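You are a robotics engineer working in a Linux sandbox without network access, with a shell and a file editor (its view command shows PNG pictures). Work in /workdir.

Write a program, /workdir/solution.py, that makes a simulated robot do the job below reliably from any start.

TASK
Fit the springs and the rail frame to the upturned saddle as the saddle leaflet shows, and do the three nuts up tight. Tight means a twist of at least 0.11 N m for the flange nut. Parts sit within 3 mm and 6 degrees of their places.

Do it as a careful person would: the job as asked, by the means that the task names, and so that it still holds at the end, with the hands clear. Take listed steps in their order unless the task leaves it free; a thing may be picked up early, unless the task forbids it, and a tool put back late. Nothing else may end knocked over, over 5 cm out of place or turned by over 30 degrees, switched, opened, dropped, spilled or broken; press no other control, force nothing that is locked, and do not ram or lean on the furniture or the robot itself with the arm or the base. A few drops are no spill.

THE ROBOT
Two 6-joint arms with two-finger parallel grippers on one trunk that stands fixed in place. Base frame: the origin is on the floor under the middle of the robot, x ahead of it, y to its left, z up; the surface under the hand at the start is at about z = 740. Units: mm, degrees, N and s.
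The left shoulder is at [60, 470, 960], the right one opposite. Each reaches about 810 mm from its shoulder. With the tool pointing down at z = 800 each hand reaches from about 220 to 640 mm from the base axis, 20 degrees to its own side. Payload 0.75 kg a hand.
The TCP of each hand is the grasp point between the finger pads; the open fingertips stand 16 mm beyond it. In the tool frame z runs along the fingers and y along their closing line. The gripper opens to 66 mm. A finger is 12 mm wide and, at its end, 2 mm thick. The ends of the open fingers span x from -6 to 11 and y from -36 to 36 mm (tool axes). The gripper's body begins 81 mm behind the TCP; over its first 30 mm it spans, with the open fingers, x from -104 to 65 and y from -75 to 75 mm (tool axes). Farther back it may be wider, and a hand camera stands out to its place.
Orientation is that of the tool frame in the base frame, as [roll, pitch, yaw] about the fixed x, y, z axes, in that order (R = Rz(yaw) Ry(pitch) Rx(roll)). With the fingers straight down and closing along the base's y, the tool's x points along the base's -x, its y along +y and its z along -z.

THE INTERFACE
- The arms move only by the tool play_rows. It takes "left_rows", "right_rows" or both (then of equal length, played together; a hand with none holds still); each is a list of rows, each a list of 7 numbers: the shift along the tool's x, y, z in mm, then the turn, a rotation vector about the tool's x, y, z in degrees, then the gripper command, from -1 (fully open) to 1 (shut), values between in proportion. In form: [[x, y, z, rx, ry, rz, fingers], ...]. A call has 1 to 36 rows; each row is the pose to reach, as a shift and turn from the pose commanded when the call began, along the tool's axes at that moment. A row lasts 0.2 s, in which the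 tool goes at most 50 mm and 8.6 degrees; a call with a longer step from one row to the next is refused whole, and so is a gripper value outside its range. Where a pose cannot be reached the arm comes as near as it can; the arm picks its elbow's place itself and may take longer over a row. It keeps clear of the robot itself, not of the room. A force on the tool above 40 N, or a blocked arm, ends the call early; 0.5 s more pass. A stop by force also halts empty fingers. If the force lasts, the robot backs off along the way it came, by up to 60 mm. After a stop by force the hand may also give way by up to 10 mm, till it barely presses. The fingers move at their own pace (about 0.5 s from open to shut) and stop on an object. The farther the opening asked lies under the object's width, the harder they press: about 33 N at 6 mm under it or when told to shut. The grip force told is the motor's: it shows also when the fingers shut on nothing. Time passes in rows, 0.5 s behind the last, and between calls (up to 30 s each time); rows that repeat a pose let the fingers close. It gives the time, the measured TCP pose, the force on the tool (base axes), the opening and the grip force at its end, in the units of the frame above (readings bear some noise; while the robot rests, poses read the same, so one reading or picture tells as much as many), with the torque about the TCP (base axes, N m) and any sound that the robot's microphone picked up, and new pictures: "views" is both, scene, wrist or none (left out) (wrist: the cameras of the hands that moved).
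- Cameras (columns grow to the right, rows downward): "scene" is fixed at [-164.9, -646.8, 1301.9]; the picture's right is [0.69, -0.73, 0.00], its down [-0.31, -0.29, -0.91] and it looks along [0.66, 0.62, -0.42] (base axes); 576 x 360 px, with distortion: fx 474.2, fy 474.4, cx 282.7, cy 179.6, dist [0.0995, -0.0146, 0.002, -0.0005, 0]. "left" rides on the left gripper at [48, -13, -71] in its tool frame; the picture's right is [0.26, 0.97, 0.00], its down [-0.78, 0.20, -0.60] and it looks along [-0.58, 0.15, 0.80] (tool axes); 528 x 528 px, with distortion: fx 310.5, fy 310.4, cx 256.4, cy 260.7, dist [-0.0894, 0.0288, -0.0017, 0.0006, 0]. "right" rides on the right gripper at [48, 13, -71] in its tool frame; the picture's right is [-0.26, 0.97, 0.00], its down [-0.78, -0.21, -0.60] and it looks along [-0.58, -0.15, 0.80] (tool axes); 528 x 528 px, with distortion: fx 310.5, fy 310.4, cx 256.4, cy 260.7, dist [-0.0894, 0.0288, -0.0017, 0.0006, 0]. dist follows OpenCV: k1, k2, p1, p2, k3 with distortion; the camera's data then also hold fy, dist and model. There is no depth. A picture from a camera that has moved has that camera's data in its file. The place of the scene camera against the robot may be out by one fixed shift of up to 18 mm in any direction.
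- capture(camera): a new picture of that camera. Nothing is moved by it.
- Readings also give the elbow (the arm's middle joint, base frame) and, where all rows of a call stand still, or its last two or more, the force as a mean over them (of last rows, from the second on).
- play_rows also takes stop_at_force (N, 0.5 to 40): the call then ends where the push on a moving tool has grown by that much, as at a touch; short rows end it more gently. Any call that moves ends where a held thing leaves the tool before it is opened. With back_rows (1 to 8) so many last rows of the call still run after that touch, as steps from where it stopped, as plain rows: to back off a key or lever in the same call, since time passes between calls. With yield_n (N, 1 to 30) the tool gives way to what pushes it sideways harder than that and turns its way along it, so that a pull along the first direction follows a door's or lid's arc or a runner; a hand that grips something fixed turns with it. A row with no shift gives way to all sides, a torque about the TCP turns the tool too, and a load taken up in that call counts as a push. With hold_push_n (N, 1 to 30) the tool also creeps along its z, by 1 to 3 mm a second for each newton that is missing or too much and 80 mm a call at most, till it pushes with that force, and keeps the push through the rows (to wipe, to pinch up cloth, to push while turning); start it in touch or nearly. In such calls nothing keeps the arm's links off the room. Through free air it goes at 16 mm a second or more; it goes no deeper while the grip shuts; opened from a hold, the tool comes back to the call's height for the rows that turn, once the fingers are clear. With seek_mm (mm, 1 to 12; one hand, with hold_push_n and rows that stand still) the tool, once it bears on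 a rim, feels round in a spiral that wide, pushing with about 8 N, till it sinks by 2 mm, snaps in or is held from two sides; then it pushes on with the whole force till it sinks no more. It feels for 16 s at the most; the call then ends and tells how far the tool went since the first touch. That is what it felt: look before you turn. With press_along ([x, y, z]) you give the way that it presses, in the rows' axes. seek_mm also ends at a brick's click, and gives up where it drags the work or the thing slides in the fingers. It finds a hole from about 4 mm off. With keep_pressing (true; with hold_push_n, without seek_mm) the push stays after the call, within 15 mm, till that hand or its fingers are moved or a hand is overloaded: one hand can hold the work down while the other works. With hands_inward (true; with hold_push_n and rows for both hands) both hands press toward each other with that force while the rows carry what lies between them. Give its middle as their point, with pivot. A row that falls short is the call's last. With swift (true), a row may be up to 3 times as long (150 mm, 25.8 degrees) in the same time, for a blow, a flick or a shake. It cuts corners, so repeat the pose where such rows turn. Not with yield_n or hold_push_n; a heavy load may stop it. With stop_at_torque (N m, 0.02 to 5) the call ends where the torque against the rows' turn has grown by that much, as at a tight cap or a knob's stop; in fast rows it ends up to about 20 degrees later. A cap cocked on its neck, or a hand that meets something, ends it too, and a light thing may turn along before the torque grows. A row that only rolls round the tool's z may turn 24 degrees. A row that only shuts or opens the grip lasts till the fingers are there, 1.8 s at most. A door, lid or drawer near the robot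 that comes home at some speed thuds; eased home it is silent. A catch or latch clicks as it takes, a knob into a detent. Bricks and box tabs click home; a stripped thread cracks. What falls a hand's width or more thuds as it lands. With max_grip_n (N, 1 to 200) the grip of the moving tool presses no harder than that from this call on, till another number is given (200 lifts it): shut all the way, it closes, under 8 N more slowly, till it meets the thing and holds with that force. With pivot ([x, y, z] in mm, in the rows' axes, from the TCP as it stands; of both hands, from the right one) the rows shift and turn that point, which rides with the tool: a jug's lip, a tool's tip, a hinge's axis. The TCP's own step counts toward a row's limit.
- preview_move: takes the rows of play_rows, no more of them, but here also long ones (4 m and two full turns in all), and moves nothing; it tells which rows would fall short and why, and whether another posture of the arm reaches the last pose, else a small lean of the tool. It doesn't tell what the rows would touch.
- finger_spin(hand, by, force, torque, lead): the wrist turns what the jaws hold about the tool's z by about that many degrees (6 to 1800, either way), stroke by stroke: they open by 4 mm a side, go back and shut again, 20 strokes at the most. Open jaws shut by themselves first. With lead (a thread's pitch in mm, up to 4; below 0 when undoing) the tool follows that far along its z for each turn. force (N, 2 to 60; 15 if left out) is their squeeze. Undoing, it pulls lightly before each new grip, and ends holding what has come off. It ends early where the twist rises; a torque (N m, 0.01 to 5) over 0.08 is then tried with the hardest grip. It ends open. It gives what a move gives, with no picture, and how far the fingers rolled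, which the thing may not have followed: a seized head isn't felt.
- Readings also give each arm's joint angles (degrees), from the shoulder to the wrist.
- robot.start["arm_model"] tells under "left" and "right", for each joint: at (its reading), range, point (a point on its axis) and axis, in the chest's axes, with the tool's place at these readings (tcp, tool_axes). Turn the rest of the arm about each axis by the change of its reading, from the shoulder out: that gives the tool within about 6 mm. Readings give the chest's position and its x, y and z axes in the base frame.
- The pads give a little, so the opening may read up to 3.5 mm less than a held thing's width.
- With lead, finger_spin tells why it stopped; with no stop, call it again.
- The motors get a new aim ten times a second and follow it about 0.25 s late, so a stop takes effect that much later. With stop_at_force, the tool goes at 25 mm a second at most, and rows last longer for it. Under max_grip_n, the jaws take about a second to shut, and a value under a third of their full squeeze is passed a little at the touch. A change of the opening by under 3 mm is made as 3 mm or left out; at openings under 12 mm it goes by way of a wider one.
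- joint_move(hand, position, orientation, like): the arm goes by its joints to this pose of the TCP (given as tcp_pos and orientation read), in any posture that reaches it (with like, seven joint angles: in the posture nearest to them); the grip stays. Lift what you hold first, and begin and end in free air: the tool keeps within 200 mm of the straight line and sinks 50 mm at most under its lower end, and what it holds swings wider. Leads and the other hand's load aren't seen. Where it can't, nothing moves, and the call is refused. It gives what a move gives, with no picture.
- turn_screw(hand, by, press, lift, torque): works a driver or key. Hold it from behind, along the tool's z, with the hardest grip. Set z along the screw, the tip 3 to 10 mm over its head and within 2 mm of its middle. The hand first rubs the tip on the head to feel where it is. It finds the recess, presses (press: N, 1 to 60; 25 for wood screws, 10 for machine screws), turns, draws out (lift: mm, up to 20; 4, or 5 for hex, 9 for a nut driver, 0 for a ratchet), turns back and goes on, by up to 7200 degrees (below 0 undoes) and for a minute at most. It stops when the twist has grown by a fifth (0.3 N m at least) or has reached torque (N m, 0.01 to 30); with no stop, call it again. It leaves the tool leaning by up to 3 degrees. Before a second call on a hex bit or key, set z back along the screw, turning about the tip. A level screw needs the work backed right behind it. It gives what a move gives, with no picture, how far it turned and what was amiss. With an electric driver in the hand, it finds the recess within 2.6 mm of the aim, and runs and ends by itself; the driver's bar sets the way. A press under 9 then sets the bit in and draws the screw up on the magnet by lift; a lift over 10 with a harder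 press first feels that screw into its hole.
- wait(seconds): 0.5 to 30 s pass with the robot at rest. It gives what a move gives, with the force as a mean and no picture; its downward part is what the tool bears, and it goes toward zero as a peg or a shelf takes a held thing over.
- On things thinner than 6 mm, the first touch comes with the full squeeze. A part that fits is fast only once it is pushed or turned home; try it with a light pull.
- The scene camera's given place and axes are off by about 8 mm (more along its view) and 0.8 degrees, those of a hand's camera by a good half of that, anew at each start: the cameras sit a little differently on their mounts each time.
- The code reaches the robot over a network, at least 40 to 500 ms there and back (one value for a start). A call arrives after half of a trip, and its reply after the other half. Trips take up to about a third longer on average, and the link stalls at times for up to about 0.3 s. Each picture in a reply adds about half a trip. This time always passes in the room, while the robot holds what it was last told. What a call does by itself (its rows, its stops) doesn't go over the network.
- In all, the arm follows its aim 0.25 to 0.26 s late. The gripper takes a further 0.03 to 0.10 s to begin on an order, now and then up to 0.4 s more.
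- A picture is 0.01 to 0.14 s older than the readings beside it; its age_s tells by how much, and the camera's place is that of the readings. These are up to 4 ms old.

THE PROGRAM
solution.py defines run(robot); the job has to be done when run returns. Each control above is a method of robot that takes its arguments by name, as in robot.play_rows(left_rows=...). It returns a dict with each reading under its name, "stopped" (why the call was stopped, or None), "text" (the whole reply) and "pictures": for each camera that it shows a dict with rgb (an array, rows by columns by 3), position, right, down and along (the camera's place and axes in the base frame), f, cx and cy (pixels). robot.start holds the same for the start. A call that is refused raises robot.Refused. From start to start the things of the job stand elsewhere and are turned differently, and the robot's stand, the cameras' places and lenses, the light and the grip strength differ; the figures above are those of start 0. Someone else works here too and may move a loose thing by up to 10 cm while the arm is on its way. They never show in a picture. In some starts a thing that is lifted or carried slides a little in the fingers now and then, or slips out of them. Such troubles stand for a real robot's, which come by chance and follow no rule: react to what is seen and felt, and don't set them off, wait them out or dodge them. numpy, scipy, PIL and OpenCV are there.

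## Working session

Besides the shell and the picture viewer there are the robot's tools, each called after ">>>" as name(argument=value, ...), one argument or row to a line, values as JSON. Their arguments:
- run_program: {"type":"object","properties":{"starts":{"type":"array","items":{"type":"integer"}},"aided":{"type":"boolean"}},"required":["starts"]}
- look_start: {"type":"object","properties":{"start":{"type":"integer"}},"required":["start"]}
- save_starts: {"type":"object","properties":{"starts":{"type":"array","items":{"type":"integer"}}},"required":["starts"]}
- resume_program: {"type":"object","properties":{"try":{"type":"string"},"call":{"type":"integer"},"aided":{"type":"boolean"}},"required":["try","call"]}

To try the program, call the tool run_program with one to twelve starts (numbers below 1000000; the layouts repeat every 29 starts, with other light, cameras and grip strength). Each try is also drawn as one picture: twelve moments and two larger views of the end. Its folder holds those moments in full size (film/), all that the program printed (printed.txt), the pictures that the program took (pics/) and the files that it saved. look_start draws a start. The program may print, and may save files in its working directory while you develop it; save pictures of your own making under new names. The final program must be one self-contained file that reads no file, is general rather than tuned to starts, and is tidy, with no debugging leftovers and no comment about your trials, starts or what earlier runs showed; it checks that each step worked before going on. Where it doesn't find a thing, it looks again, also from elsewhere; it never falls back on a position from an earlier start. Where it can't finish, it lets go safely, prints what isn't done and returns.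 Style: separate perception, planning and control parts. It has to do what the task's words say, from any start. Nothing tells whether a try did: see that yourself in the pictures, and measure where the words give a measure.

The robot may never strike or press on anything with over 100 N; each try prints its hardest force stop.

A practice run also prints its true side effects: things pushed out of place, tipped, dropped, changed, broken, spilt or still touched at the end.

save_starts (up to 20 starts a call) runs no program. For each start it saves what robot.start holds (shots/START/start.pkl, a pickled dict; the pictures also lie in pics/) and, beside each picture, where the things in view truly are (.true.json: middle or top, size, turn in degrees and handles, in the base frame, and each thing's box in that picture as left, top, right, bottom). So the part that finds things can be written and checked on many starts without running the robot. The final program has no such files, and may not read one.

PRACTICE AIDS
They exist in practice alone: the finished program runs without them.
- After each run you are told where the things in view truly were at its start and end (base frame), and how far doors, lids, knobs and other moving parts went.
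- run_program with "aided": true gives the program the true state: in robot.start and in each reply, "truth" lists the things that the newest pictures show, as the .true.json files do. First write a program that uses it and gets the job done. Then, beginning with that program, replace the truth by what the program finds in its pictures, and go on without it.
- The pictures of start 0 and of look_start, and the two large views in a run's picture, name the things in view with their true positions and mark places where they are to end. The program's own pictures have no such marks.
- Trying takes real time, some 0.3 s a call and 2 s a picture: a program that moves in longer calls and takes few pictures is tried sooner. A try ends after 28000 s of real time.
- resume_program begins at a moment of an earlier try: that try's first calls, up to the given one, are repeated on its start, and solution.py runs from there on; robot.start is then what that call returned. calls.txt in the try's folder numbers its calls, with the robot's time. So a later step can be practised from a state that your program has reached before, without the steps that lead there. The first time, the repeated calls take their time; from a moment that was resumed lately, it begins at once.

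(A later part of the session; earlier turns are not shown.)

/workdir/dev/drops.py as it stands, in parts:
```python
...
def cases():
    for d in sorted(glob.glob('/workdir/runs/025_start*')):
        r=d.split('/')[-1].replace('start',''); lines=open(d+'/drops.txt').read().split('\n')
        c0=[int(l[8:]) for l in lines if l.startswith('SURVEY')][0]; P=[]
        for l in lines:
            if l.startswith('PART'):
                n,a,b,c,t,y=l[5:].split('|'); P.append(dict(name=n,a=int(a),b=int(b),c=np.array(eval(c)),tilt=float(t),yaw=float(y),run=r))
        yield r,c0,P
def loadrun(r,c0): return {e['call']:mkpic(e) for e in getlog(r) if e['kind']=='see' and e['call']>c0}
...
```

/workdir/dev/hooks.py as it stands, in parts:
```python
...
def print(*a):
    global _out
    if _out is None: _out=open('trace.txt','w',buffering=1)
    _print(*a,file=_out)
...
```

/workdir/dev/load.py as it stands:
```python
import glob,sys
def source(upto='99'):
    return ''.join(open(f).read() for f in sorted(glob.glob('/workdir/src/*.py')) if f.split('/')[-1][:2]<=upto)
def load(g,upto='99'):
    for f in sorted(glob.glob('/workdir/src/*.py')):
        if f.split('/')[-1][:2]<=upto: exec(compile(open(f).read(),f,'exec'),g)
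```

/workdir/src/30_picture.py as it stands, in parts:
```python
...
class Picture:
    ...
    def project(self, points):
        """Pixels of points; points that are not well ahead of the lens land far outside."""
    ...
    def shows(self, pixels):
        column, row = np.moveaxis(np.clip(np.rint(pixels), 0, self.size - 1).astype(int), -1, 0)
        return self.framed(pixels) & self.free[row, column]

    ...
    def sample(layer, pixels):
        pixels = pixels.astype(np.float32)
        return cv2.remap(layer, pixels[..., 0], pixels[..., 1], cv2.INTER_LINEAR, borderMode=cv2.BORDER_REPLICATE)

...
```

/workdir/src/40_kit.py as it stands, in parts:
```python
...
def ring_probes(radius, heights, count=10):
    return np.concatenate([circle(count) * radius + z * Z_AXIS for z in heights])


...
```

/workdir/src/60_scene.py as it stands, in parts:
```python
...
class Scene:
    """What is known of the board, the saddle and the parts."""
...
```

```bash
cd /workdir; cat dev/drops.py; cat dev/hooks.py; cat dev/dev_solution.py; cat dev/build.sh; cat dev/off.py
```

```text
from off import *
def cases():
    for d in sorted(glob.glob('/workdir/runs/025_start*')):
        r=d.split('/')[-1].replace('start',''); lines=open(d+'/drops.txt').read().split('\n')
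        c0=[int(l[8:]) for l in lines if l.startswith('SURVEY')][0]; P=[]
        for l in lines:
            if l.startswith('PART'):
                n,a,b,c,t,y=l[5:].split('|'); P.append(dict(name=n,a=int(a),b=int(b),c=np.array(eval(c)),tilt=float(t),yaw=float(y),run=r))
        yield r,c0,P
def loadrun(r,c0): return {e['call']:mkpic(e) for e in getlog(r) if e['kind']=='see' and e['call']>c0}
if __name__=='__main__':
    ims=[]
    for r,c0,P in cases():
        Q=None
        for p in P:
            if eval(sys.argv[1],dict(p,n=p['name'],z=p['c'][2],np=np)):
                Q=Q or loadrun(r,c0); qs=[Q[k] for k in range(p['a']+1,p['b']+1) if k in Q]
                if qs: ims.append(zoom(qs[len(qs)//2],[],[],p['c'],float(sys.argv[2]),200,f"{r[4:]} {p['c'][2]:.0f} {p['tilt']:.0f}"))
    tile(ims,6)
# dev-only logging
import pickle, os, time, sys, cv2, numpy as np
np.set_printoptions(precision=2,suppress=True,linewidth=220)
T0=time.time(); _out=None; _log=None; CALLS=[0]; LAST={}
_print=print
def print(*a):
    global _out
    if _out is None: _out=open('trace.txt','w',buffering=1)
    _print(*a,file=_out)
def log(**e):
    global _log
    if _log is None: _log=open('log.pkl','wb')
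    pickle.dump(dict(e,call=CALLS[0]),_log); _log.flush()
def f(v,n=1): return '['+' '.join(f'{x:.{n}f}' for x in np.ravel(v))+']'
def _names(g):
    N={id(v):k for k,v in g.items() if isinstance(v,type) or type(v).__name__ in ('Kind','Hand')}
    for k,v in g.items():
        if type(v).__name__=='Kind': N[id(v.solids)]='solids:'+k
    for k,v in g['HANDS'].items(): N[id(v)]='hand:'+k
    return N
def checkpoint(g,robot,job):
    N=_names(g); N[id(robot)]='robot'
    class P(pickle.Pickler):
        def persistent_id(s,o):
            if type(o).__name__ in ('Picture','Handling') or (isinstance(o,dict) and 'pictures' in o): return 'none'
            return N.get(id(o)) if not (isinstance(o,type) and o.__module__ in ('builtins','numpy')) else None
    P(open(f'ck_{CALLS[0]}.pkl','wb')).dump(job)
def restore(g,robot,path):
    class U(pickle.Unpickler):
        def persistent_load(s,k): return robot if k=='robot' else None if k=='none' else g[k[7:]].solids if k.startswith('solids:') else g['HANDS'][k[5:]] if k.startswith('hand:') else g[k]
    return U(open(path,'rb')).load()
class Counted:
    def __init__(s,r): s.r=r; s.start=r.start; s.Refused=r.Refused
    def __getattr__(s,k):
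        fn=getattr(s.r,k)
        def call(**a):
            CALLS[0]+=1; r=fn(**a); LAST['t']=r.get('time',0)
            if r.get('truth'): LAST['truth']=r['truth']
            head=r['text'].split('time:')[0].strip().replace('\n',' ')
            extra=[l for l in r['text'].split('\n') if 'sound' in l.lower() or 'heard' in l.lower()]
            if r['stopped'] or extra or 'hold_push_n' in a or 'reach' in head: print(f'   c{CALLS[0]} TEXT',{k:v for k,v in a.items() if 'rows' not in k},r['stopped'],'|',head[:400],extra)
            log(kind='call',control=k,args=a,reply={k:v for k,v in r.items() if k!='pictures'})
            return r
        return call
def wrap(cls,name,before=None,after=None):
    fn=getattr(cls,name)
    def w(s,*a,**k):
        if before: before(s,*a,**k)
        r=fn(s,*a,**k)
        if after: after(s,r,*a,**k)
        return r
    setattr(cls,name,w)
def install(g):
    Arm,Job,H,T=g['Arm'],g['Job'],g['Handling'],g['Tightening']; st={}; tb,inv=g['twist_between'],g['inverse']
    def head(): return f"c{CALLS[0]} t{LAST.get('t',0):.0f} rt{time.time()-T0:.0f}"
    def followed(s,ok,path,**o):
        r=s.reply; k=s.side; e=tb(s.tool_for(path[-1]),s.tool)
        print(f"  {k[0]} {head()} tip {f(s.tip)} err {f(e)} q {f(s.joints,0)} F {f(r[k+'_force'],0)} tw {s.twist:.2f} op {s.opening}"+('' if ok else ' STOPPED'))
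    wrap(Arm,'follow',after=followed)
    wrap(Arm,'turn_on',after=lambda s,r,c: print(f"  turn_on {head()} tw {s.twist:.2f} op {s.opening} yaw {g['bearing'](-s.tool[:3,0]):.1f} F {f(s.reply[s.side+'_force'],0)}"))
    wrap(Arm,'set_opening',after=lambda s,r,o: print(f"  set_opening {o} {head()} -> {s.opening} gf {s.reply[s.side+'_grasp_force']}"))
    wrap(Arm,'jump',after=lambda s,r,o: print(f"  jump {s.side[0]} {head()} tip {f(s.tip)} err {f(tb(o,s.tool))}"))
    wrap(g['Scene'],'locate_camera',after=lambda s,r,*a,**k: st.update(fit=r))
    def seen(s,q):
        ft=st['fit']; q.n=CALLS[0]; d=tb(ft.starts[0]@inv(s.mount),ft.pose@inv(s.mount))
        print(f"  see#{q.n} {s.side} share {ft.share:.2f} n {ft.count} d {f(d)} |u| {np.linalg.norm(ft.steps):.1f} sd {f(np.sqrt(np.diag(ft.covariance))[:3],2)} saddle {f(tb(g['SADDLE_ON_BOARD'],s.scene.saddle.pose)[[0,1,5]])}")
        log(kind='see',side=s.side,pose=q.pose,start=ft.starts[0],spread=ft.spread,share=ft.share,mount=s.mount,opening=s.opening,joints=s.joints,wood=q.wood,
            hold=s.hold,held=s.held.kind.name if s.held else None,saddle=s.scene.saddle.pose,parts=[(p.kind.name,p.pose,p in s.scene.fitted) for p in s.scene.loose+s.scene.fitted])
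    wrap(Arm,'see',after=seen)
    fb=g['fit_body']
    def fit_body(body,pictures,others,spread):
        ft=fb(body,pictures,others,spread); chain=[sys._getframe(k).f_code.co_name for k in (1,2,3,4)]
        if 'discover' not in chain:
            name=[v.name for k,v in g.items() if type(v).__name__=='Kind' and v.solids is body.solids]
            print(f"    fit({chain[1]}) #{getattr(pictures[0],'n','?')} share {ft.share:.2f} n {ft.count} d {f(tb(body.pose,ft.pose))} at {f(ft.pose[:3,3])} tilt {f(ft.pose[:2,2]*57.3)}")
            log(kind='fit',n=getattr(pictures[0],'n',None),pose=ft.pose,start=body.pose,name=name,share=ft.share,by=chain[1])
        return ft
    g['fit_body']=fit_body
    wrap(g['Scene'],'find_on_saddle',after=lambda s,r,p,q: print('  ON SADDLE',p.kind.name,None if r is None else f(tb(p.pose,r))))
    def found(s,r,*a,**k):
        for p in r: print('  FOUND',p.kind.name,f(p.pose[:3,3]),f(g['rotvec_of'](p.pose),0))
    wrap(g['Scene'],'discover',after=found)
    def step(name):
        def before(s,*a):
            print(f'STEP {name}',s.steps[0].name if s.steps else len(s.slack_nuts),head()); checkpoint(g,s.arms[0].robot,s)
        return before
    wrap(Job,'fit_next',before=step('fit')); wrap(Job,'tighten_next',before=step('tighten'))
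    for n in ('survey','inspect','recover','stand_clear'): wrap(Job,n,before=lambda s,*a,n=n: print('JOB',n,head()))
    def planned(s,r,m):
        w=m.source.arms.index(m.arm); A,B=m.source.where@m.grip,m.goal@m.grip; ab=g['angle_between']; Z=g['Z_AXIS']
        print(f"PLAN {s.kind.name} {m.arm.side} cost {m.source.taking[w,m.family]:.1f}+{m.target.leaving[w,m.family]:.1f} pitch {ab(A[:3,2],-Z):.0f}->{ab(B[:3,2],-Z):.0f} yaw {g['bearing'](-A[:3,0]):.0f}->{g['bearing'](-B[:3,0]):.0f} from {f(m.source.where[:3,3])} to {f(m.goal[:3,3])}")
    wrap(H,'__init__',after=planned)
    def held(s,r,*a):
        if s.place is not None: print(f"    IN HAND {r} hold {f(tb(inv(s.move.grip),s.arm.hold))} miss {f(tb(s.arm.tool@s.arm.hold,s._goal(0)))}")
        else: print(f"    IN HAND hold {f(tb(inv(s.move.grip),s.arm.hold))}")
    wrap(H,'_find_in_hand',after=held)
    for n in ("_align","_thread","_dip","_lower","_let_go"): wrap(H,n,before=lambda s,*a,n=n: print(" ",n,[round(float(x),1) for x in a[:2]]))
    wrap(T,'__init__',after=lambda s,r,k,n: print(f'STROKES {k.arm.side} pitch {k.pitch} {k.first:.0f}..{k.last:.0f} cost {k.cost:.1f} nut {f(n.place[:3,3])}'))
    wrap(T,'_stroke',after=lambda s,r,*a: print(f'  STROKE whole {r} yaw {s.yaw:.0f} height {s._height:.2f} aside {f(s.aside[:2])}'))
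    wrap(T,'_tighten',before=lambda s: print('  TIGHTEN'),after=lambda s,r: print('  TIGHT',r))
    def say(*a): print('SAY',head(),*a); _print(f'c{CALLS[0]}',*a)
    g['print']=say
def main(g,robot):
    install(g); R=Counted(robot)
    try:
        if robot.start.get('time',0)>0:
            path=open('/workdir/tmp/resume.txt').read().strip(); CALLS[0]=int(path.split('ck_')[1].split('.')[0])
            job=restore(g,R,path)
            for A in job.arms: A.reply=robot.start; A.finger_views=[None]*6
            if os.path.exists('/workdir/tmp/resume.py'): exec(open('/workdir/tmp/resume.py').read(),g,dict(job=job))
            job.run(); _print('undone',job.undone())
        else: g['run_job'](R)
    finally: _print('real time %.0f'%(time.time()-T0))
import sys; sys.path.insert(0,'/workdir/dev')
import load, hooks; load.load(globals())
open('source.py','w').write(load.source())
run_job=run
def run(robot): hooks.main(globals(),robot)
#!/bin/bash
cd /workdir && python3 -c "
import sys; sys.path.insert(0,'dev'); import load
open('solution.py','w').write(load.source())"
python3 -m pyflakes solution.py 2>/dev/null; wc -l solution.py
import sys,time,pickle,json,glob; sys.path.insert(0,'/workdir/dev')
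import load; load.load(globals(),'99')
from draw import overlay
from sheet import sheet
from hooks import f
np.set_printoptions(precision=2,suppress=True,linewidth=200)
KINDS={k.name:k for k in (LOWER_CUP,UPPER_CUP,LARGE_SPRING,NOSE_SPRING,FRAME,BRACE,NUT)}
def rundir(r): return sorted(glob.glob(f'/workdir/runs/{r}*'))[-1] if '_' not in r else '/workdir/runs/%s_start%s'%tuple(r.split('_'))
def getlog(r):
    d=rundir(r); fh=open(d+'/log.pkl','rb'); out=[]
    while True:
        try: out.append(pickle.load(fh))
        except Exception: break
    calls=[e['call'] for e in out if e['kind']=='call' and e['args'].get('views')]
    files=sorted(glob.glob(d+'/pics/*t.png'),key=lambda p:int(p.split('/')[-1].split('_')[0]))[-len(calls):]
    M=dict(zip(calls,files))
    for e in out: e['stem']=M.get(e['call'],'')[:-4]
    return out
def mkpic(e):
    stem=e['stem']
    d=json.load(open(stem+'.json')); d['rgb']=np.ascontiguousarray(cv2.imread(stem+'.png')[...,::-1]); q=Picture(d); q.rgb=d['rgb']; q.pose=e['pose']; q.wood=e['wood']; q.n=e['call']; q.side=e['side']
    q.free=free_of_fingers(q,e['mount'],e['opening']); q.e=e; return q
def mkscene(e):
    S=Scene(); S.saddle.pose=e['saddle']
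    for n,P,fitted in e['parts']:
        p=Part(KINDS[n],P); (S.fitted if fitted else S.loose).append(p)
        if fitted: p.place=inverse(S.saddle.pose)@P
    return S
def heldof(e): return [Part(KINDS[e['held']],e['pose']@inverse(e['mount'])@e['hold'])] if e['held'] else []
def pics(r,ns=None): return [mkpic(e) for e in getlog(r) if e['kind']=='see' and (ns is None or e['call'] in ns)]
def truth(k):
    T={}
    for fn in glob.glob(f'/workdir/shots/{k%29}/pics/*.true.json'):
        for t in json.load(open(fn))['things']: T[(t['name'],tuple(t['centre']))]=t
    B=[np.array(c) for n,c in T if n=='saddle board'][0]; B[2]=749
    return [(n,np.array(c)-B,t.get('yaw'),t.get('tilt')) for (n,c),t in T.items()]
def zoom(q,bodies,others,c,r,size=300,text=''):
    d=length(q.eye-c); u=q.project(np.array(c,float)); s=size/(2*310*r/d)
    M=np.array([[s,0,size/2-s*u[0]],[0,s,size/2-s*u[1]]]); im=cv2.warpAffine(q.rgb,M,(size,size),flags=cv2.INTER_CUBIC)
    if bodies:
        E=clear_edges(q,bodies,others); off,tr=E.search(4)
        for k in range(len(off)):
            w=tr[k]/(1+(off[k]/1.5)**2)**2; p=M@np.r_[E.pixels[k],1]
            cv2.circle(im,tuple(np.rint(p*8).astype(int)),10,(0,255,0) if w.max()>.25 else (255,0,255),-1,cv2.LINE_AA,3)
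            if tr[k,0]>0.3: cv2.line(im,tuple(np.rint(p*8).astype(int)),tuple(np.rint(M@np.r_[E.pixels[k]+off[k,0]*E.across[k],1]*8).astype(int)),(255,0,0),1,cv2.LINE_AA,3)
    cv2.putText(im,f'{q.n} d{d:.0f} {text}',(3,14),0,.45,(255,255,0),1,cv2.LINE_AA); return im
def tile(ims,cols,path='/workdir/tmp/a.png'):
    ims=list(ims); ims+=[np.zeros_like(ims[0])]*(-len(ims)%cols)
    cv2.imwrite(path,np.vstack([np.hstack(ims[k:k+cols]) for k in range(0,len(ims),cols)])[...,::-1])
```

```bash
cd /workdir; cat dev/droptest.py; cd dev; python3 - <<'E'
import drops
for r,c,parts in drops.cases():
    print(r,c)
    for p in parts:
        print('   ',{k:(round(v,1) if isinstance(v,float) else v) for k,v in p.items() if k in('name','a','b','c','tilt','yaw')})
E
```

```text
# practice only: lets parts go in mid-carry to learn how they land
import sys; sys.path.insert(0,'/workdir/dev')
import load, hooks; load.load(globals())
def run(robot):
    g=globals(); hooks.install(g); R=hooks.Counted(robot); out=open('drops.txt','w',buffering=1)
    rng=np.random.default_rng(int(abs(robot.start['left_tcp_pos'][0]*1000+robot.start['right_force'][0]*1e5)))
    job=Job(R); job.survey(0)
    steps=list(job.steps); rng.shuffle(steps)
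    for step in steps:
        try:
            parts=[p for p in job.scene.loose if p.kind is step.kind]
            if not parts: continue
            plan=plan_move(job.scene,job.arms,parts,raised(job.scene.saddle.pose@step.place,step.drop),step.gates[0]+12)
            if plan is None: continue
            move,_=plan; job.make_room(move.arm); H=job.handling=Handling(move); H.take(); arm=move.arm
            H.anchor,H.place=job.scene.saddle,inverse(job.scene.saddle.pose)@move.goal
            path=way_over(arm,H._tool_for((step.gates[0]-step.drop+18)*Z_AXIS),job.scene.obstacles(),12)
            rows=paced(arm.linkage,path,30,6.2); k=int(rng.uniform(0.15,0.9)*len(rows))
            aims=[j+arm.lag.sag(j) for j in rows[:k+3]]
            if len(aims)>36: arm._play(aims[:-30]); aims=aims[-30:]; 
            origin=inverse(arm.linkage.tool(arm.aim)); st=[origin@arm.linkage.tool(a) for a in aims]
            rws=[[*map(float,s[:3,3]),*map(float,rotvec_of(s)),1.0 if i<len(st)-3 else grip_for(H.width+6)] for i,s in enumerate(st)]
            arm._call('play_rows',**{arm.side+'_rows':rws}); arm.aim=aims[-1]; arm.grip=grip_for(H.width+6)
            at=(arm.tool@arm.hold)[:3,3]; arm.held=None
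            R.wait(seconds=2.0); arm.grip=-1.0
            arm.rise(15)
        except Setback as s:
            out.write(f'{step.kind.name} setback {s}\n')
            try: job.recover()
            except Setback: break

    job.scene.loose=[]; T={}; out.write(f'SURVEY c{hooks.CALLS[0]}\n')
    def note():
        for t in hooks.LAST['truth']: T[t['name'],tuple(np.round(np.array(t['centre'])/6))]=t
    for arm in job.arms:
        job.make_room(arm)
        for x,y in job.SIGHTS[arm.side]: job.view(arm,[(x,y,10)],300); note()
    B=[np.array(t['centre']) for t in T.values() if t['name']=='saddle board'][0]; B[2]=749
    todo=[t for t in T.values() if any(k in t['name'] for k in ('spring','flange nut','brace','frame')) and t['centre'][2]>700]
    for t in sorted(todo,key=lambda t:t['centre'][1]):
        p=np.array(t['centre'])-B; c=hooks.CALLS[0]
        try: job.close_views(p)
        except Setback as s: out.write(f'setback {s}\n')
        out.write(f"PART {t['name']}|{c}|{hooks.CALLS[0]}|{p.tolist()}|{t.get('tilt')}|{t['yaw']}\n")
025_116 111
    {'name': 'flange nut', 'a': 119, 'b': 122, 'c': array([  46., -208.,    5.]), 'tilt': 180.0, 'yaw': 176.0}
    {'name': 'flange nut', 'a': 122, 'b': 125, 'c': array([  55., -163.,    5.]), 'tilt': 0.0, 'yaw': -87.0}
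    {'name': 'small nose spring', 'a': 125, 'b': 128, 'c': array([ 51., -68.,  11.]), 'tilt': 90.0, 'yaw': 83.0}
    {'name': 'flange nut', 'a': 128, 'b': 131, 'c': array([-29., -58.,  25.]), 'tilt': 0.0, 'yaw': -36.0}
    {'name': 'rail frame', 'a': 131, 'b': 134, 'c': array([-64., -55.,  30.]), 'tilt': 5.0, 'yaw': -139.0}
    {'name': 'large coil spring', 'a': 134, 'b': 138, 'c': array([117., 130.,  19.]), 'tilt': 90.0, 'yaw': -61.0}
    {'name': 'cross brace', 'a': 138, 'b': 141, 'c': array([  7., 157.,   7.]), 'tilt': 31.0, 'yaw': -11.0}
    {'name': 'spring cup', 'a': 141, 'b': 144, 'c': array([-94., 161.,  15.]), 'tilt': 33.0, 'yaw': -91.0}
    {'name': 'spring cup', 'a': 144, 'b': 147, 'c': array([ 37., 170.,   4.]), 'tilt': 0.0, 'yaw': 94.0}
    {'name': 'spring cup', 'a': 147, 'b': 150, 'c': array([-20., 190.,  15.]), 'tilt': 12.0, 'yaw': -89.0}
    {'name': 'spring cup', 'a': 150, 'b': 153, 'c': array([-69., 202.,   5.]), 'tilt': 176.0, 'yaw': -138.0}
025_117 121
    {'name': 'flange nut', 'a': 130, 'b': 133, 'c': array([  37., -290.,    8.]), 'tilt': 92.0, 'yaw': -107.0}
    {'name': 'flange nut', 'a': 133, 'b': 136, 'c': array([  59., -218.,    5.]), 'tilt': 0.0, 'yaw': -91.0}
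    {'name': 'flange nut', 'a': 136, 'b': 139, 'c': array([  68., -160.,    5.]), 'tilt': 0.0, 'yaw': -106.0}
    {'name': 'rail frame', 'a': 139, 'b': 142, 'c': array([ -58., -101.,   27.]), 'tilt': 22.0, 'yaw': -89.0}
    {'name': 'large coil spring', 'a': 142, 'b': 145, 'c': array([-100.,   56.,   58.]), 'tilt': 13.0, 'yaw': -38.0}
    {'name': 'spring cup', 'a': 145, 'b': 149, 'c': array([ 14., 103.,  28.]), 'tilt': 179.0, 'yaw': -30.0}
    {'name': 'cross brace', 'a': 149, 'b': 152, 'c': array([-16., 108.,  34.]), 'tilt': 1.0, 'yaw': -13.0}
    {'name': 'spring cup', 'a': 152, 'b': 155, 'c': array([  7., 142.,  21.]), 'tilt': 63.0, 'yaw': -91.0}
    {'name': 'spring cup', 'a': 155, 'b': 158, 'c': array([-93., 164.,   5.]), 'tilt': 176.0, 'yaw': -39.0}
    {'name': 'large coil spring', 'a': 158, 'b': 161, 'c': array([-47., 179.,  19.]), 'tilt': 90.0, 'yaw': -175.0}
    {'name': 'small nose spring', 'a': 161, 'b': 164, 'c': array([-180.,  227.,    2.]), 'tilt': 90.0, 'yaw': -9.0}
    {'name': 'spring cup', 'a': 164, 'b': 167, 'c': array([-137.,  236.,    4.]), 'tilt': 180.0, 'yaw': -4.0}
025_118 123
    {'name': 'flange nut', 'a': 133, 'b': 136, 'c': array([  47., -171.,    5.]), 'tilt': 180.0, 'yaw': -104.0}
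    {'name': 'rail frame', 'a': 136, 'b': 139, 'c': array([ -63., -169.,   23.]), 'tilt': 16.0, 'yaw': -89.0}
    {'name': 'flange nut', 'a': 139, 'b': 142, 'c': array([-58.,  10.,  25.]), 'tilt': 0.0, 'yaw': -66.0}
    {'name': 'flange nut', 'a': 142, 'b': 145, 'c': array([40., 38., 25.]), 'tilt': 0.0, 'yaw': -26.0}
    {'name': 'large coil spring', 'a': 145, 'b': 149, 'c': array([-173.,  100.,   11.]), 'tilt': 90.0, 'yaw': 164.0}
    {'name': 'spring cup', 'a': 149, 'b': 152, 'c': array([ -3., 105.,  27.]), 'tilt': 0.0, 'yaw': -112.0}
    {'name': 'spring cup', 'a': 152, 'b': 155, 'c': array([-47., 155.,   4.]), 'tilt': 0.0, 'yaw': -89.0}
    {'name': 'spring cup', 'a': 155, 'b': 158, 'c': array([ 22., 208.,   4.]), 'tilt': 180.0, 'yaw': -36.0}
    {'name': 'large coil spring', 'a': 158, 'b': 161, 'c': array([-61., 214.,  19.]), 'tilt': 90.0, 'yaw': 4.0}
    {'name': 'cross brace', 'a': 161, 'b': 164, 'c': array([ 44., 244.,   2.]), 'tilt': 0.0, 'yaw': -74.0}
    {'name': 'spring cup', 'a': 164, 'b': 167, 'c': array([-91., 299.,   4.]), 'tilt': 180.0, 'yaw': -87.0}
    {'name': 'small nose spring', 'a': 167, 'b': 170, 'c': array([-166.,  413.,    2.]), 'tilt': 90.0, 'yaw': 56.0}
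025_120 118
    {'name': 'flange nut', 'a': 128, 'b': 131, 'c': array([  48., -227.,    5.]), 'tilt': 180.0, 'yaw': -155.0}
    {'name': 'rail frame', 'a': 131, 'b': 134, 'c': array([ -72., -215.,   20.]), 'tilt': 12.0, 'yaw': -162.0}
    {'name': 'flange nut', 'a': 134, 'b': 137, 'c': array([  52., -198.,    5.]), 'tilt': 180.0, 'yaw': -5.0}
    {'name': 'flange nut', 'a': 137, 'b': 140, 'c': array([  24., -187.,    5.]), 'tilt': 0.0, 'yaw': -81.0}
    {'name': 'small nose spring', 'a': 140, 'b': 142, 'c': array([124.,  -8.,  20.]), 'tilt': 0.0, 'yaw': -158.0}
    {'name': 'cross brace', 'a': 142, 'b': 146, 'c': array([-19., 100.,  25.]), 'tilt': 180.0, 'yaw': 1.0}
    {'name': 'spring cup', 'a': 146, 'b': 149, 'c': array([-60., 129.,  34.]), 'tilt': 0.0, 'yaw': -79.0}
    {'name': 'spring cup', 'a': 149, 'b': 152, 'c': array([-98., 154.,  11.]), 'tilt': 144.0, 'yaw': -122.0}
    {'name': 'spring cup', 'a': 152, 'b': 155, 'c': array([-114.,  190.,   12.]), 'tilt': 22.0, 'yaw': -88.0}
    {'name': 'large coil spring', 'a': 155, 'b': 158, 'c': array([-69., 220.,  19.]), 'tilt': 90.0, 'yaw': -132.0}
    {'name': 'spring cup', 'a': 158, 'b': 161, 'c': array([ -3., 247.,   4.]), 'tilt': 180.0, 'yaw': -77.0}
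025_122 143
    {'name': 'flange nut', 'a': 152, 'b': 155, 'c': array([  69., -274.,    5.]), 'tilt': 0.0, 'yaw': -84.0}
    {'name': 'rail frame', 'a': 155, 'b': 158, 'c': array([ -80., -216.,   13.]), 'tilt': 11.0, 'yaw': 2.0}
    {'name': 'flange nut', 'a': 158, 'b': 161, 'c': array([  46., -192.,    5.]), 'tilt': 0.0, 'yaw': -90.0}
    {'name': 'flange nut', 'a': 161, 'b': 163, 'c': array([ 29., -60.,   8.]), 'tilt': 101.0, 'yaw': 98.0}
    {'name': 'large coil spring', 'a': 163, 'b': 166, 'c': array([-28.,  -6.,  40.]), 'tilt': 90.0, 'yaw': 89.0}
    {'name': 'spring cup', 'a': 166, 'b': 169, 'c': array([-57., 102.,  27.]), 'tilt': 0.0, 'yaw': -80.0}
    {'name': 'cross brace', 'a': 169, 'b': 172, 'c': array([ -9., 122.,  31.]), 'tilt': 10.0, 'yaw': -23.0}
    {'name': 'spring cup', 'a': 172, 'b': 175, 'c': array([-65., 153.,   4.]), 'tilt': 180.0, 'yaw': -96.0}
    {'name': 'spring cup', 'a': 175, 'b': 177, 'c': array([-21., 156.,   4.]), 'tilt': 0.0, 'yaw': -140.0}
    {'name': 'spring cup', 'a': 177, 'b': 180, 'c': array([-80., 301.,   4.]), 'tilt': 180.0, 'yaw': -97.0}
    {'name': 'small nose spring', 'a': 180, 'b': 183, 'c': array([-75., 400.,  11.]), 'tilt': 0.0, 'yaw': -112.0}
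025_124 114
    {'name': 'flange nut', 'a': 123, 'b': 126, 'c': array([  33., -217.,    5.]), 'tilt': 0.0, 'yaw': -84.0}
    {'name': 'flange nut', 'a': 126, 'b': 129, 'c': array([  40., -200.,    5.]), 'tilt': 0.0, 'yaw': -89.0}
    {'name': 'rail frame', 'a': 129, 'b': 132, 'c': array([ -93., -184.,   30.]), 'tilt': 26.0, 'yaw': 148.0}
    {'name': 'flange nut', 'a': 132, 'b': 135, 'c': array([  30., -111.,    5.]), 'tilt': 0.0, 'yaw': -97.0}
    {'name': 'small nose spring', 'a': 135, 'b': 138, 'c': array([ 51., -13.,  20.]), 'tilt': 0.0, 'yaw': -173.0}
    {'name': 'spring cup', 'a': 138, 'b': 142, 'c': array([ 22., 100.,  27.]), 'tilt': 0.0, 'yaw': -13.0}
    {'name': 'cross brace', 'a': 142, 'b': 145, 'c': array([ -6., 128.,  37.]), 'tilt': 4.0, 'yaw': -20.0}
    {'name': 'large coil spring', 'a': 145, 'b': 148, 'c': array([ 22., 159.,  30.]), 'tilt': 0.0, 'yaw': -77.0}
    {'name': 'large coil spring', 'a': 148, 'b': 151, 'c': array([-45., 159.,  19.]), 'tilt': 90.0, 'yaw': 89.0}
    {'name': 'spring cup', 'a': 151, 'b': 154, 'c': array([-96., 190.,  12.]), 'tilt': 0.0, 'yaw': -84.0}
    {'name': 'spring cup', 'a': 154, 'b': 157, 'c': array([-56., 212.,  10.]), 'tilt': 17.0, 'yaw': 89.0}
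    {'name': 'spring cup', 'a': 157, 'b': 160, 'c': array([-37., 236.,   4.]), 'tilt': 180.0, 'yaw': -74.0}
025_126 116
    {'name': 'flange nut', 'a': 125, 'b': 128, 'c': array([  29., -220.,    5.]), 'tilt': 0.0, 'yaw': -84.0}
    {'name': 'flange nut', 'a': 128, 'b': 131, 'c': array([  73., -160.,    5.]), 'tilt': 0.0, 'yaw': -76.0}
    {'name': 'small nose spring', 'a': 131, 'b': 134, 'c': array([122., -65.,  20.]), 'tilt': 0.0, 'yaw': -159.0}
    {'name': 'rail frame', 'a': 134, 'b': 137, 'c': array([-55., -43.,  31.]), 'tilt': 2.0, 'yaw': -156.0}
    {'name': 'flange nut', 'a': 137, 'b': 140, 'c': array([-44.,  13.,  25.]), 'tilt': 0.0, 'yaw': -68.0}
    {'name': 'spring cup', 'a': 140, 'b': 143, 'c': array([-56., 101.,  27.]), 'tilt': 0.0, 'yaw': -92.0}
    {'name': 'spring cup', 'a': 143, 'b': 146, 'c': array([  0., 107.,  31.]), 'tilt': 10.0, 'yaw': -81.0}
    {'name': 'spring cup', 'a': 146, 'b': 149, 'c': array([-52., 165.,   4.]), 'tilt': 0.0, 'yaw': 63.0}
    {'name': 'cross brace', 'a': 149, 'b': 152, 'c': array([ 26., 190.,   2.]), 'tilt': 0.0, 'yaw': -50.0}
    {'name': 'spring cup', 'a': 152, 'b': 155, 'c': array([-100.,  250.,    4.]), 'tilt': 0.0, 'yaw': 60.0}
    {'name': 'large coil spring', 'a': 155, 'b': 158, 'c': array([ 17., 278.,  30.]), 'tilt': 0.0, 'yaw': 50.0}
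    {'name': 'large coil spring', 'a': 158, 'b': 161, 'c': array([-135.,  393.,   21.]), 'tilt': 0.0, 'yaw': 177.0}
025_127 117
    {'name': 'flange nut', 'a': 125, 'b': 128, 'c': array([  48., -252.,    5.]), 'tilt': 180.0, 'yaw': -49.0}
    {'name': 'flange nut', 'a': 128, 'b': 131, 'c': array([  55., -182.,    8.]), 'tilt': 92.0, 'yaw': -43.0}
    {'name': 'rail frame', 'a': 131, 'b': 134, 'c': array([ -43., -138.,   27.]), 'tilt': 22.0, 'yaw': -89.0}
    {'name': 'flange nut', 'a': 134, 'b': 137, 'c': array([-29., -43.,  25.]), 'tilt': 0.0, 'yaw': -17.0}
    {'name': 'spring cup', 'a': 137, 'b': 141, 'c': array([-88., 123.,  34.]), 'tilt': 0.0, 'yaw': -76.0}
    {'name': 'spring cup', 'a': 141, 'b': 144, 'c': array([-71., 132.,  42.]), 'tilt': 165.0, 'yaw': -109.0}
    {'name': 'small nose spring', 'a': 144, 'b': 146, 'c': array([107., 134.,  20.]), 'tilt': 0.0, 'yaw': 166.0}
    {'name': 'large coil spring', 'a': 146, 'b': 149, 'c': array([ 58., 152.,  30.]), 'tilt': 0.0, 'yaw': -18.0}
    {'name': 'spring cup', 'a': 149, 'b': 152, 'c': array([ -4., 156.,   4.]), 'tilt': 180.0, 'yaw': -59.0}
    {'name': 'large coil spring', 'a': 152, 'b': 155, 'c': array([-53., 172.,  19.]), 'tilt': 90.0, 'yaw': 167.0}
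    {'name': 'spring cup', 'a': 155, 'b': 158, 'c': array([ -5., 212.,   9.]), 'tilt': 14.0, 'yaw': -80.0}
    {'name': 'cross brace', 'a': 158, 'b': 161, 'c': array([ 70., 286.,  11.]), 'tilt': 0.0, 'yaw': -90.0}
025_128 114
    {'name': 'rail frame', 'a': 123, 'b': 126, 'c': array([ -84., -268.,   15.]), 'tilt': 11.0, 'yaw': -75.0}
    {'name': 'flange nut', 'a': 126, 'b': 129, 'c': array([  62., -267.,    5.]), 'tilt': 180.0, 'yaw': 37.0}
    {'name': 'flange nut', 'a': 129, 'b': 132, 'c': array([ -32., -108.,   28.]), 'tilt': 180.0, 'yaw': -121.0}
    {'name': 'flange nut', 'a': 132, 'b': 135, 'c': array([47., -9.,  5.]), 'tilt': 0.0, 'yaw': -110.0}
    {'name': 'small nose spring', 'a': 135, 'b': 138, 'c': array([-1., 14., 31.]), 'tilt': 90.0, 'yaw': 149.0}
    {'name': 'spring cup', 'a': 138, 'b': 141, 'c': array([-55., 102.,  27.]), 'tilt': 0.0, 'yaw': -88.0}
    {'name': 'large coil spring', 'a': 141, 'b': 144, 'c': array([110., 151.,  19.]), 'tilt': 90.0, 'yaw': 136.0}
    {'name': 'spring cup', 'a': 144, 'b': 147, 'c': array([-51., 180.,   4.]), 'tilt': 180.0, 'yaw': 53.0}
    {'name': 'spring cup', 'a': 147, 'b': 150, 'c': array([-82., 214.,   5.]), 'tilt': 176.0, 'yaw': -112.0}
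    {'name': 'cross brace', 'a': 150, 'b': 153, 'c': array([ 47., 246.,   2.]), 'tilt': 0.0, 'yaw': -72.0}
    {'name': 'spring cup', 'a': 153, 'b': 156, 'c': array([  0., 251.,   4.]), 'tilt': 180.0, 'yaw': -108.0}
025_130 106
    {'name': 'flange nut', 'a': 115, 'b': 118, 'c': array([  10., -189.,    8.]), 'tilt': 101.0, 'yaw': 74.0}
    {'name': 'flange nut', 'a': 118, 'b': 121, 'c': array([  67., -159.,    5.]), 'tilt': 0.0, 'yaw': -78.0}
    {'name': 'rail frame', 'a': 121, 'b': 124, 'c': array([ -44., -151.,   24.]), 'tilt': 17.0, 'yaw': -58.0}
    {'name': 'flange nut', 'a': 124, 'b': 127, 'c': array([44.,  4.,  5.]), 'tilt': 0.0, 'yaw': -79.0}
    {'name': 'spring cup', 'a': 127, 'b': 131, 'c': array([-64., 154.,   4.]), 'tilt': 180.0, 'yaw': -21.0}
    {'name': 'spring cup', 'a': 131, 'b': 134, 'c': array([-21., 190.,  12.]), 'tilt': 0.0, 'yaw': -89.0}
    {'name': 'large coil spring', 'a': 134, 'b': 137, 'c': array([ 82., 194.,  21.]), 'tilt': 94.0, 'yaw': -74.0}
    {'name': 'spring cup', 'a': 137, 'b': 140, 'c': array([-92., 211.,  11.]), 'tilt': 20.0, 'yaw': -71.0}
    {'name': 'cross brace', 'a': 140, 'b': 143, 'c': array([ 32., 247.,   2.]), 'tilt': 180.0, 'yaw': -81.0}
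    {'name': 'large coil spring', 'a': 143, 'b': 146, 'c': array([-50., 295.,  19.]), 'tilt': 90.0, 'yaw': -106.0}
    {'name': 'spring cup', 'a': 146, 'b': 149, 'c': array([-20., 331.,   8.]), 'tilt': 180.0, 'yaw': -91.0}
    {'name': 'small nose spring', 'a': 149, 'b': 152, 'c': array([-164.,  414.,    2.]), 'tilt': 90.0, 'yaw': -164.0}
025_131 119
    {'name': 'rail frame', 'a': 127, 'b': 130, 'c': array([ -41., -252.,   37.]), 'tilt': 0.0, 'yaw': -93.0}
    {'name': 'flange nut', 'a': 130, 'b': 133, 'c': array([ -12., -146.,    5.]), 'tilt': 0.0, 'yaw': -52.0}
    {'name': 'flange nut', 'a': 133, 'b': 136, 'c': array([   8., -116.,    5.]), 'tilt': 180.0, 'yaw': -176.0}
    {'name': 'flange nut', 'a': 136, 'b': 139, 'c': array([ -20., -110.,   30.]), 'tilt': 85.0, 'yaw': -144.0}
    {'name': 'small nose spring', 'a': 139, 'b': 142, 'c': array([43., -7., 20.]), 'tilt': 0.0, 'yaw': 15.0}
    {'name': 'spring cup', 'a': 142, 'b': 145, 'c': array([ -4., 153.,   4.]), 'tilt': 180.0, 'yaw': -58.0}
    {'name': 'spring cup', 'a': 145, 'b': 148, 'c': array([ -1., 157.,  13.]), 'tilt': 0.0, 'yaw': -68.0}
    {'name': 'spring cup', 'a': 148, 'b': 151, 'c': array([-91., 162.,   9.]), 'tilt': 13.0, 'yaw': -84.0}
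    {'name': 'spring cup', 'a': 151, 'b': 154, 'c': array([-62., 192.,   4.]), 'tilt': 180.0, 'yaw': -89.0}
    {'name': 'large coil spring', 'a': 154, 'b': 157, 'c': array([-133.,  221.,   30.]), 'tilt': 0.0, 'yaw': -161.0}
    {'name': 'large coil spring', 'a': 157, 'b': 160, 'c': array([-62., 247.,  19.]), 'tilt': 90.0, 'yaw': 63.0}
    {'name': 'cross brace', 'a': 160, 'b': 163, 'c': array([ 62., 280.,  11.]), 'tilt': 0.0, 'yaw': -83.0}
025_135 111
    {'name': 'rail frame', 'a': 120, 'b': 123, 'c': array([ -46., -233.,   35.]), 'tilt': 20.0, 'yaw': 130.0}
    {'name': 'flange nut', 'a': 123, 'b': 126, 'c': array([  34., -177.,    5.]), 'tilt': 180.0, 'yaw': 175.0}
    {'name': 'flange nut', 'a': 126, 'b': 129, 'c': array([-28., -52.,  25.]), 'tilt': 0.0, 'yaw': -70.0}
    {'name': 'flange nut', 'a': 129, 'b': 132, 'c': array([-2., 49., 27.]), 'tilt': 14.0, 'yaw': 73.0}
    {'name': 'small nose spring', 'a': 132, 'b': 135, 'c': array([-17.,  92.,  34.]), 'tilt': 90.0, 'yaw': -156.0}
    {'name': 'cross brace', 'a': 135, 'b': 138, 'c': array([ -2., 153.,  23.]), 'tilt': 23.0, 'yaw': -30.0}
    {'name': 'spring cup', 'a': 138, 'b': 141, 'c': array([  3., 158.,   4.]), 'tilt': 0.0, 'yaw': -31.0}
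    {'name': 'spring cup', 'a': 141, 'b': 144, 'c': array([-52., 174.,   4.]), 'tilt': 0.0, 'yaw': -85.0}
    {'name': 'spring cup', 'a': 144, 'b': 147, 'c': array([-20., 190.,  14.]), 'tilt': 5.0, 'yaw': -104.0}
    {'name': 'large coil spring', 'a': 147, 'b': 150, 'c': array([-133.,  197.,   30.]), 'tilt': 0.0, 'yaw': -32.0}
    {'name': 'large coil spring', 'a': 150, 'b': 153, 'c': array([-64., 224.,  19.]), 'tilt': 90.0, 'yaw': 56.0}
    {'name': 'spring cup', 'a': 153, 'b': 156, 'c': array([-93., 303.,   4.]), 'tilt': 180.0, 'yaw': -91.0}
```

```bash
cd /workdir/dev; cat > t_col.py <<'E'
from drops import *
rows=[];ims=[]
for r,c0,P in cases():
    Q=loadrun(r,c0)
    for p in P:
        if p['name']!='flange nut': continue
        qs=[Q[k] for k in range(p['a']+1,p['b']+1) if k in Q]
        if not qs: continue
        q=qs[len(qs)//2]
        L=np.log(cv2.GaussianBlur(q.rgb.astype(np.float32),(0,0),0.8)+12)
        def col(pts):
            u=q.project(pts); u=u[q.shows(u)]
            if not len(u): return np.full(3,np.nan)
            v=np.stack([q.sample(np.ascontiguousarray(L[...,k]),u[None])[0] for k in range(3)],1)
            return np.median(np.c_[v[:,0]-v[:,1],v[:,1]-v[:,2],v[:,1]],0)
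        n=col(p['c']+ring_probes(5,[0,3],8)); o=col(p['c']+ring_probes(17,[-4],12)); w=col(Scene.BARE_WOOD)
        print(r,f"{p['c'][2]:.0f} {p['tilt']:.0f}",'nut',n,'around',o,'wood',w)
E
python3 t_col.py
```

```text
025_116 5 180 nut [0.23 0.56 4.08] around [0.21 0.35 4.87] wood [0.19 0.3  5.1 ]
025_116 5 0 nut [0.26 0.59 4.22] around [0.21 0.35 4.84] wood [0.19 0.3  5.09]
025_116 25 0 nut [0.22 0.37 4.17] around [0.2  0.28 4.16] wood [0.18 0.28 4.94]
025_117 8 92 nut [0.25 0.6  4.23] around [0.16 0.3  4.67] wood [0.15 0.28 5.14]
025_117 5 0 nut [0.23 0.54 4.64] around [0.16 0.29 4.68] wood [0.14 0.28 5.2 ]
025_117 5 0 nut [0.22 0.56 4.36] around [0.16 0.29 4.67] wood [0.14 0.28 5.17]
025_118 5 180 nut [0.27 0.55 4.15] around [0.19 0.26 4.65] wood [0.18 0.26 5.11]
025_118 25 0 nut [0.26 0.53 4.72] around [0.27 0.37 4.89] wood [0.17 0.25 5.16]
025_118 25 0 nut [0.33 0.67 4.19] around [0.27 0.35 4.55] wood [0.17 0.25 5.2 ]
025_120 5 180 nut [0.27 0.57 4.42] around [0.19 0.27 4.63] wood [0.19 0.28 5.1 ]
025_120 5 180 nut [0.27 0.59 4.25] around [0.19 0.27 4.66] wood [0.19 0.28 5.05]
025_120 5 0 nut [0.28 0.57 4.2 ] around [0.19 0.28 4.78] wood [0.19 0.28 5.1 ]
025_122 5 0 nut [0.2  0.51 4.64] around [0.19 0.35 5.18] wood [0.16 0.3  5.29]
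025_122 5 0 nut [0.21 0.55 4.23] around [0.2  0.34 5.03] wood [0.17 0.3  5.19]
025_122 8 101 nut [0.25 0.63 4.47] around [0.18 0.31 4.55] wood [0.17 0.28 5.18]
025_124 5 0 nut [0.22 0.55 4.39] around [0.15 0.26 4.8 ] wood [0.15 0.27 5.2 ]
025_124 5 0 nut [0.22 0.54 4.52] around [0.16 0.28 4.76] wood [0.14 0.27 5.19]
025_124 5 0 nut [0.24 0.6  4.61] around [0.16 0.28 4.89] wood [0.15 0.28 5.27]
025_126 5 0 nut [0.21 0.51 4.09] around [0.15 0.24 4.68] wood [0.13 0.22 5.05]
025_126 5 0 nut [0.21 0.51 4.2 ] around [0.14 0.23 4.64] wood [0.13 0.21 5.01]
025_126 25 0 nut [0.22 0.51 4.28] around [0.23 0.35 4.69] wood [0.14 0.22 4.86]
025_127 5 180 nut [0.24 0.51 4.25] around [0.17 0.21 4.61] wood [0.16 0.22 4.99]
025_127 8 92 nut [0.28 0.53 4.19] around [0.17 0.22 4.57] wood [0.16 0.22 5.01]
025_127 25 0 nut [0.28 0.53 4.16] around [0.27 0.32 4.59] wood [0.16 0.21 5.06]
025_128 5 180 nut [0.22 0.54 4.39] around [0.15 0.26 4.68] wood [0.14 0.25 5.  ]
025_128 28 180 nut [0.22 0.52 4.37] around [0.16 0.22 4.15] wood [0.14 0.25 5.04]
025_128 5 0 nut [0.25 0.61 4.19] around [0.15 0.25 4.53] wood [0.14 0.25 5.06]
025_130 8 101 nut [0.17 0.52 4.74] around [0.09 0.16 4.49] wood [0.08 0.18 5.26]
025_130 5 0 nut [0.17 0.47 4.56] around [0.09 0.2  4.75] wood [0.08 0.18 5.12]
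025_130 5 0 nut [0.17 0.46 4.46] around [0.1  0.19 4.55] wood [0.09 0.19 5.11]
025_131 5 0 nut [0.16 0.43 4.63] around [0.11 0.17 4.68] wood [0.09 0.16 5.12]
025_131 5 180 nut [0.17 0.47 4.68] around [0.1  0.17 4.57] wood [0.09 0.16 5.23]
025_131 30 85 nut [0.16 0.45 4.66] around [0.16 0.15 4.42] wood [0.09 0.16 5.12]
025_135 5 180 nut [0.19 0.53 4.34] around [0.12 0.25 4.85] wood [0.11 0.24 5.17]
025_135 25 0 nut [0.19 0.5  4.67] around [0.2  0.34 4.91] wood [0.11 0.23 5.19]
025_135 27 14 nut [0.37 0.84 4.56] around [0.21 0.36 5.28] wood [0.13 0.25 5.17]
```

```bash
cd /workdir; cat tmp/patch.py; cat dev/t_disc3.py; cat dev/t_plan.py; cat dev/t_slips.py | head -40; ls runs | tr '\n' ' '; df -h /workdir | tail -1
```

```text
import re
def sub(fn,a,b,n=1):
    p=f'/workdir/src/{fn}.py'; s=open(p).read()
    assert s.count(a)>=1,(fn,a)
    assert n!=1 or s.count(a)==1,(fn,a,s.count(a))
    open(p,'w').write(s.replace(a,b))
def between(fn,a,b,new):
    p=f'/workdir/src/{fn}.py'; s=open(p).read(); i=s.index(a); j=s.index(b,i)
    open(p,'w').write(s[:i]+new+s[j:])
from off import *
pd=Scene.pin_down
def pin(s,part,views,d):
    ft=pd(s,part,views,d)
    if not part.sharp:
        c=carry(ft.pose,(0,0,part.kind.height/2)); n,t,yaw,tilt=min(T,key=lambda t:length(t[1]-c))
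        e=s.refit(Part(part.kind,ft.pose),views,1,1,1,1)
        print(f"   {part.kind.name[:5]} {'lying' if part.lying else 'up   '} share {ft.share:.2f} edge {e.share:.2f} views {len(views)} | {n[:10]} {tilt} err {f(c-t,0)}")
    return ft
Scene.pin_down=pin
for r in sys.argv[1:]:
    L=getlog(r); k=int(r.split('_')[1]); sees=[e for e in L if e['kind']=='see']
    qs=[mkpic(e) for e in sees if not e['parts']]; T=truth(k); print(r)
    S=mkscene(qs[-1].e)
    for kinds,n in zip(Job.LOOKS,(1,2,4,1,1,3)): S.discover(kinds,qs,Scene.LOW,Scene.HIGH,n)
from off import *
class FakeRobot: pass
def world(k):
    st=pickle.load(open(f'/workdir/shots/{k}/start.pkl','rb')); R=FakeRobot(); R.start=st
    T={}
    for fn in glob.glob(f'/workdir/shots/{k}/pics/*.true.json'):
        for t in json.load(open(fn))['things']: T[(t['name'],tuple(t['centre']))]=t
    B=[np.array(c) for n,c in T if n=='saddle board'][0]; B[2]=749
    S=Scene(); arms=[Arm(R,s,S) for s in ('left','right')]
    for A in arms: A.errors.base=pose(-B)
    for (n,c),t in T.items():
        c=np.array(c)-B; yaw=t.get('yaw',0)+90; tilt=t.get('tilt',0)
        kind={'spring cup':LOWER_CUP if tilt<90 else UPPER_CUP,'large coil spring':LARGE_SPRING,'small nose spring':NOSE_SPRING,'rail frame':FRAME,'cross brace':BRACE,'flange nut':NUT}.get(n)
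        if kind is None: continue
        if kind is FRAME:
            P=flat_pose(0,0,0,yaw)@pose((0,0,0),turn(tilt*X_AXIS)); P[:3,3]=c-carry(P,(0,-10,-1))
        elif kind is BRACE: P=flat_pose(*(c-(0,0,2)),90)
        else:
            P=pose((0,0,0),turn(tilt*Y_AXIS) if kind.evidence=='coil' else None); P[:3,3]=c-carry(P,(0,0,kind.height/2))
        S.loose.append(Part(kind,P))
    return S,arms,B
def pit(T): return angle_between(T[:3,2],-Z_AXIS)
if __name__=='__main__':
  for k in map(int,sys.argv[1:]):
    S,arms,B=world(k); t0=time.time(); out=[]; worst=0
    for step in leaflet_steps():
        txt=''
        for hop in range(4):
            parts=[p for p in S.loose if p.kind is step.kind]
            if not parts: txt='missing'; break
            t1=time.time()
            plan=plan_move(S,arms,parts,raised(S.saddle.pose@step.place,step.drop),step.gates[0]+12); worst=max(worst,time.time()-t1)
            if plan is None: txt+='---'; p=parts[0]; S.loose.remove(p); S.add_fitted(p,step.place); break
            m,direct=plan; p=m.source.part; w=arms.index(m.arm)
            txt+=f"{m.arm.side[0]}{m.source.taking[w,m.family]+m.target.leaving[w,m.family]:.1f}p{pit(m.goal@m.grip):.0f}"
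            if direct: S.loose.remove(p); S.add_fitted(p,step.place); break
            p.pose=m.goal; txt+='>'
        out.append(txt)
    for p in [p for p in S.fitted if p.kind is NUT]:
        t1=time.time(); s=Strokes(S,arms,p); worst=max(worst,time.time()-t1)
        out.append(f'{s.arm.side[0]} p{s.pitch} s{s.first-s.last:.0f}' if np.isfinite(s.cost) else '---')
    print(k,B[:2],' | '.join(out),'%.0fs worst %.1f'%(time.time()-t0,worst),flush=True)
from t_slide import *
import re
n=0
for d in sorted(glob.glob('/workdir/runs/02[0-46-9]_start*')+glob.glob('/workdir/runs/03*_start*')):
    try: tr=open(d+'/trace.txt').read()
    except OSError: continue
    r=d.split('/')[-1].replace('start',''); n+=1
    for m in re.finditer(r'c(\d+) TEXT.*in row (\d+).*left the tool',tr):
        c=int(m.group(1)); before=tr[:m.start()]; plan=re.findall(r'PLAN (\w+ \w+)',before)[-1]
        phase=re.findall(r'^\s+(_\w+|set_opening)',before,re.M)[-1]; k=len(re.findall(r'^  [lr] c',before.split('set_opening')[-1],re.M))
        tip=re.search(r'tip (\[.*?\])',tr[m.end():]).group(1)
        L=getlog(r); B=board_centre(r); name={'lower spring':'spring cup','upper spring':'spring cup','large spring':'large coil spring','nose spring':'small nose spring'}.get(plan,plan)
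        t0=np.array([float(x) for x in tip[1:-1].split()]); out=None
        for e in L:
            if e['kind']=='call' and c+1<e['call']<c+14:
                T=[t for t in e['reply'].get('truth') or [] if t['name']==name]
                for t in T:
                    p=np.array(t['centre'])-B
                    if out is None or length((p-t0)[:2])<=out[0]+.5: out=(length((p-t0)[:2]),f(p,0),t['tilt'])
        print(r,c,plan,phase,k,'row',m.group(2),tip,'->',out and out[1:])
print(n)
003_start9 004_start0 005_start0 006_start11 007_start0 007_start16 007_start3 007_start7 008_start0 009_start0 010_start0 011_start0 011_start9 012_start0 012_start9 013_start0 013_start9 014_start9 015_start9 016_start9 017_start5 018_start0 019_start0 020_start0 020_start1 020_start14 020_start21 020_start3 020_start7 021_start3 022_start1 022_start3 022_start39 022_start45 022_start51 022_start54 022_start60 022_start63 023_start62 023_start64 023_start65 023_start70 023_start75 023_start76 023_start79 023_start81 023_start82 023_start83 023_start85 023_start86 024_start100 024_start102 024_start106 024_start87 024_start88 024_start89 024_start91 024_start93 024_start95 024_start96 024_start98 024_start99 025_start116 025_start117 025_start118 025_start120 025_start122 025_start124 025_start126 025_start127 025_start128 025_start130 025_start131 025_start135 026_start145 026_start153 027_start148 027_start153 027_start154 027_start156 027_start158 027_start159 027_start160 027_start164 027_start165 027_start166 027_start170 027_start171 028_start29 028_start30 028_start31 028_start33 028_start35 028_start37 028_start38 028_start40 029_start174 029_start175 029_start176 029_start178 029_start179 029_start180 029_start181 029_start184 029_start186 029_start190 029_start191 029_start196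 /dev/vda        252G  7.6G   74G  10% /
```

```bash
cd /workdir/dev; timeout 550 python3 t_slips.py
```

```text
020_7 109 nose spring set_opening 0 row 8 [-45.1 244.1 50.4] -> ('[-47 248 20]', 0)
022_39 140 rail frame set_opening 1 row 9 [-67.1 -264.8 111.4] -> ('[-61 -269 15]', 10)
022_51 408 flange nut set_opening 8 row 4 [-23.6 -91.6 82.6] -> ('[-25 -89 72]', 0)
022_54 160 nose spring set_opening 1 row 7 [-165.3 267.2 78.2] -> ('[-186 342 11]', 180)
022_54 478 flange nut set_opening 8 row 6 [-24.3 -93.1 82.6] -> ('[-27 -90 72]', 0)
022_60 431 flange nut set_opening 0 row 2 [-25.6 -90.4 102.8] -> ('[-26 -90 72]', 0)
024_98 111 rail frame set_opening 0 row 7 [-39.3 -247.4 82.2] -> ('[-40 -251 35]', 1)
027_154 261 flange nut set_opening 1 row 10 [-10.5 -97.9 100.2] -> ('[-16 -154 8]', 101)
027_164 60 large spring set_opening 1 row 11 [-12.6 114.2 137.9] -> ('[-52 172 19]', 90)
027_164 166 cross brace set_opening 1 row 5 [51.1 251.0 65.2] -> ('[64 282 11]', 0)
027_166 90 upper spring set_opening 1 row 13 [26.9 113.9 129.9] -> ('[35 80 27]', 0)
029_179 66 large spring set_opening 0 row 7 [-39.4 400.1 57.1] -> ('[-40 401 21]', 0)
70
```

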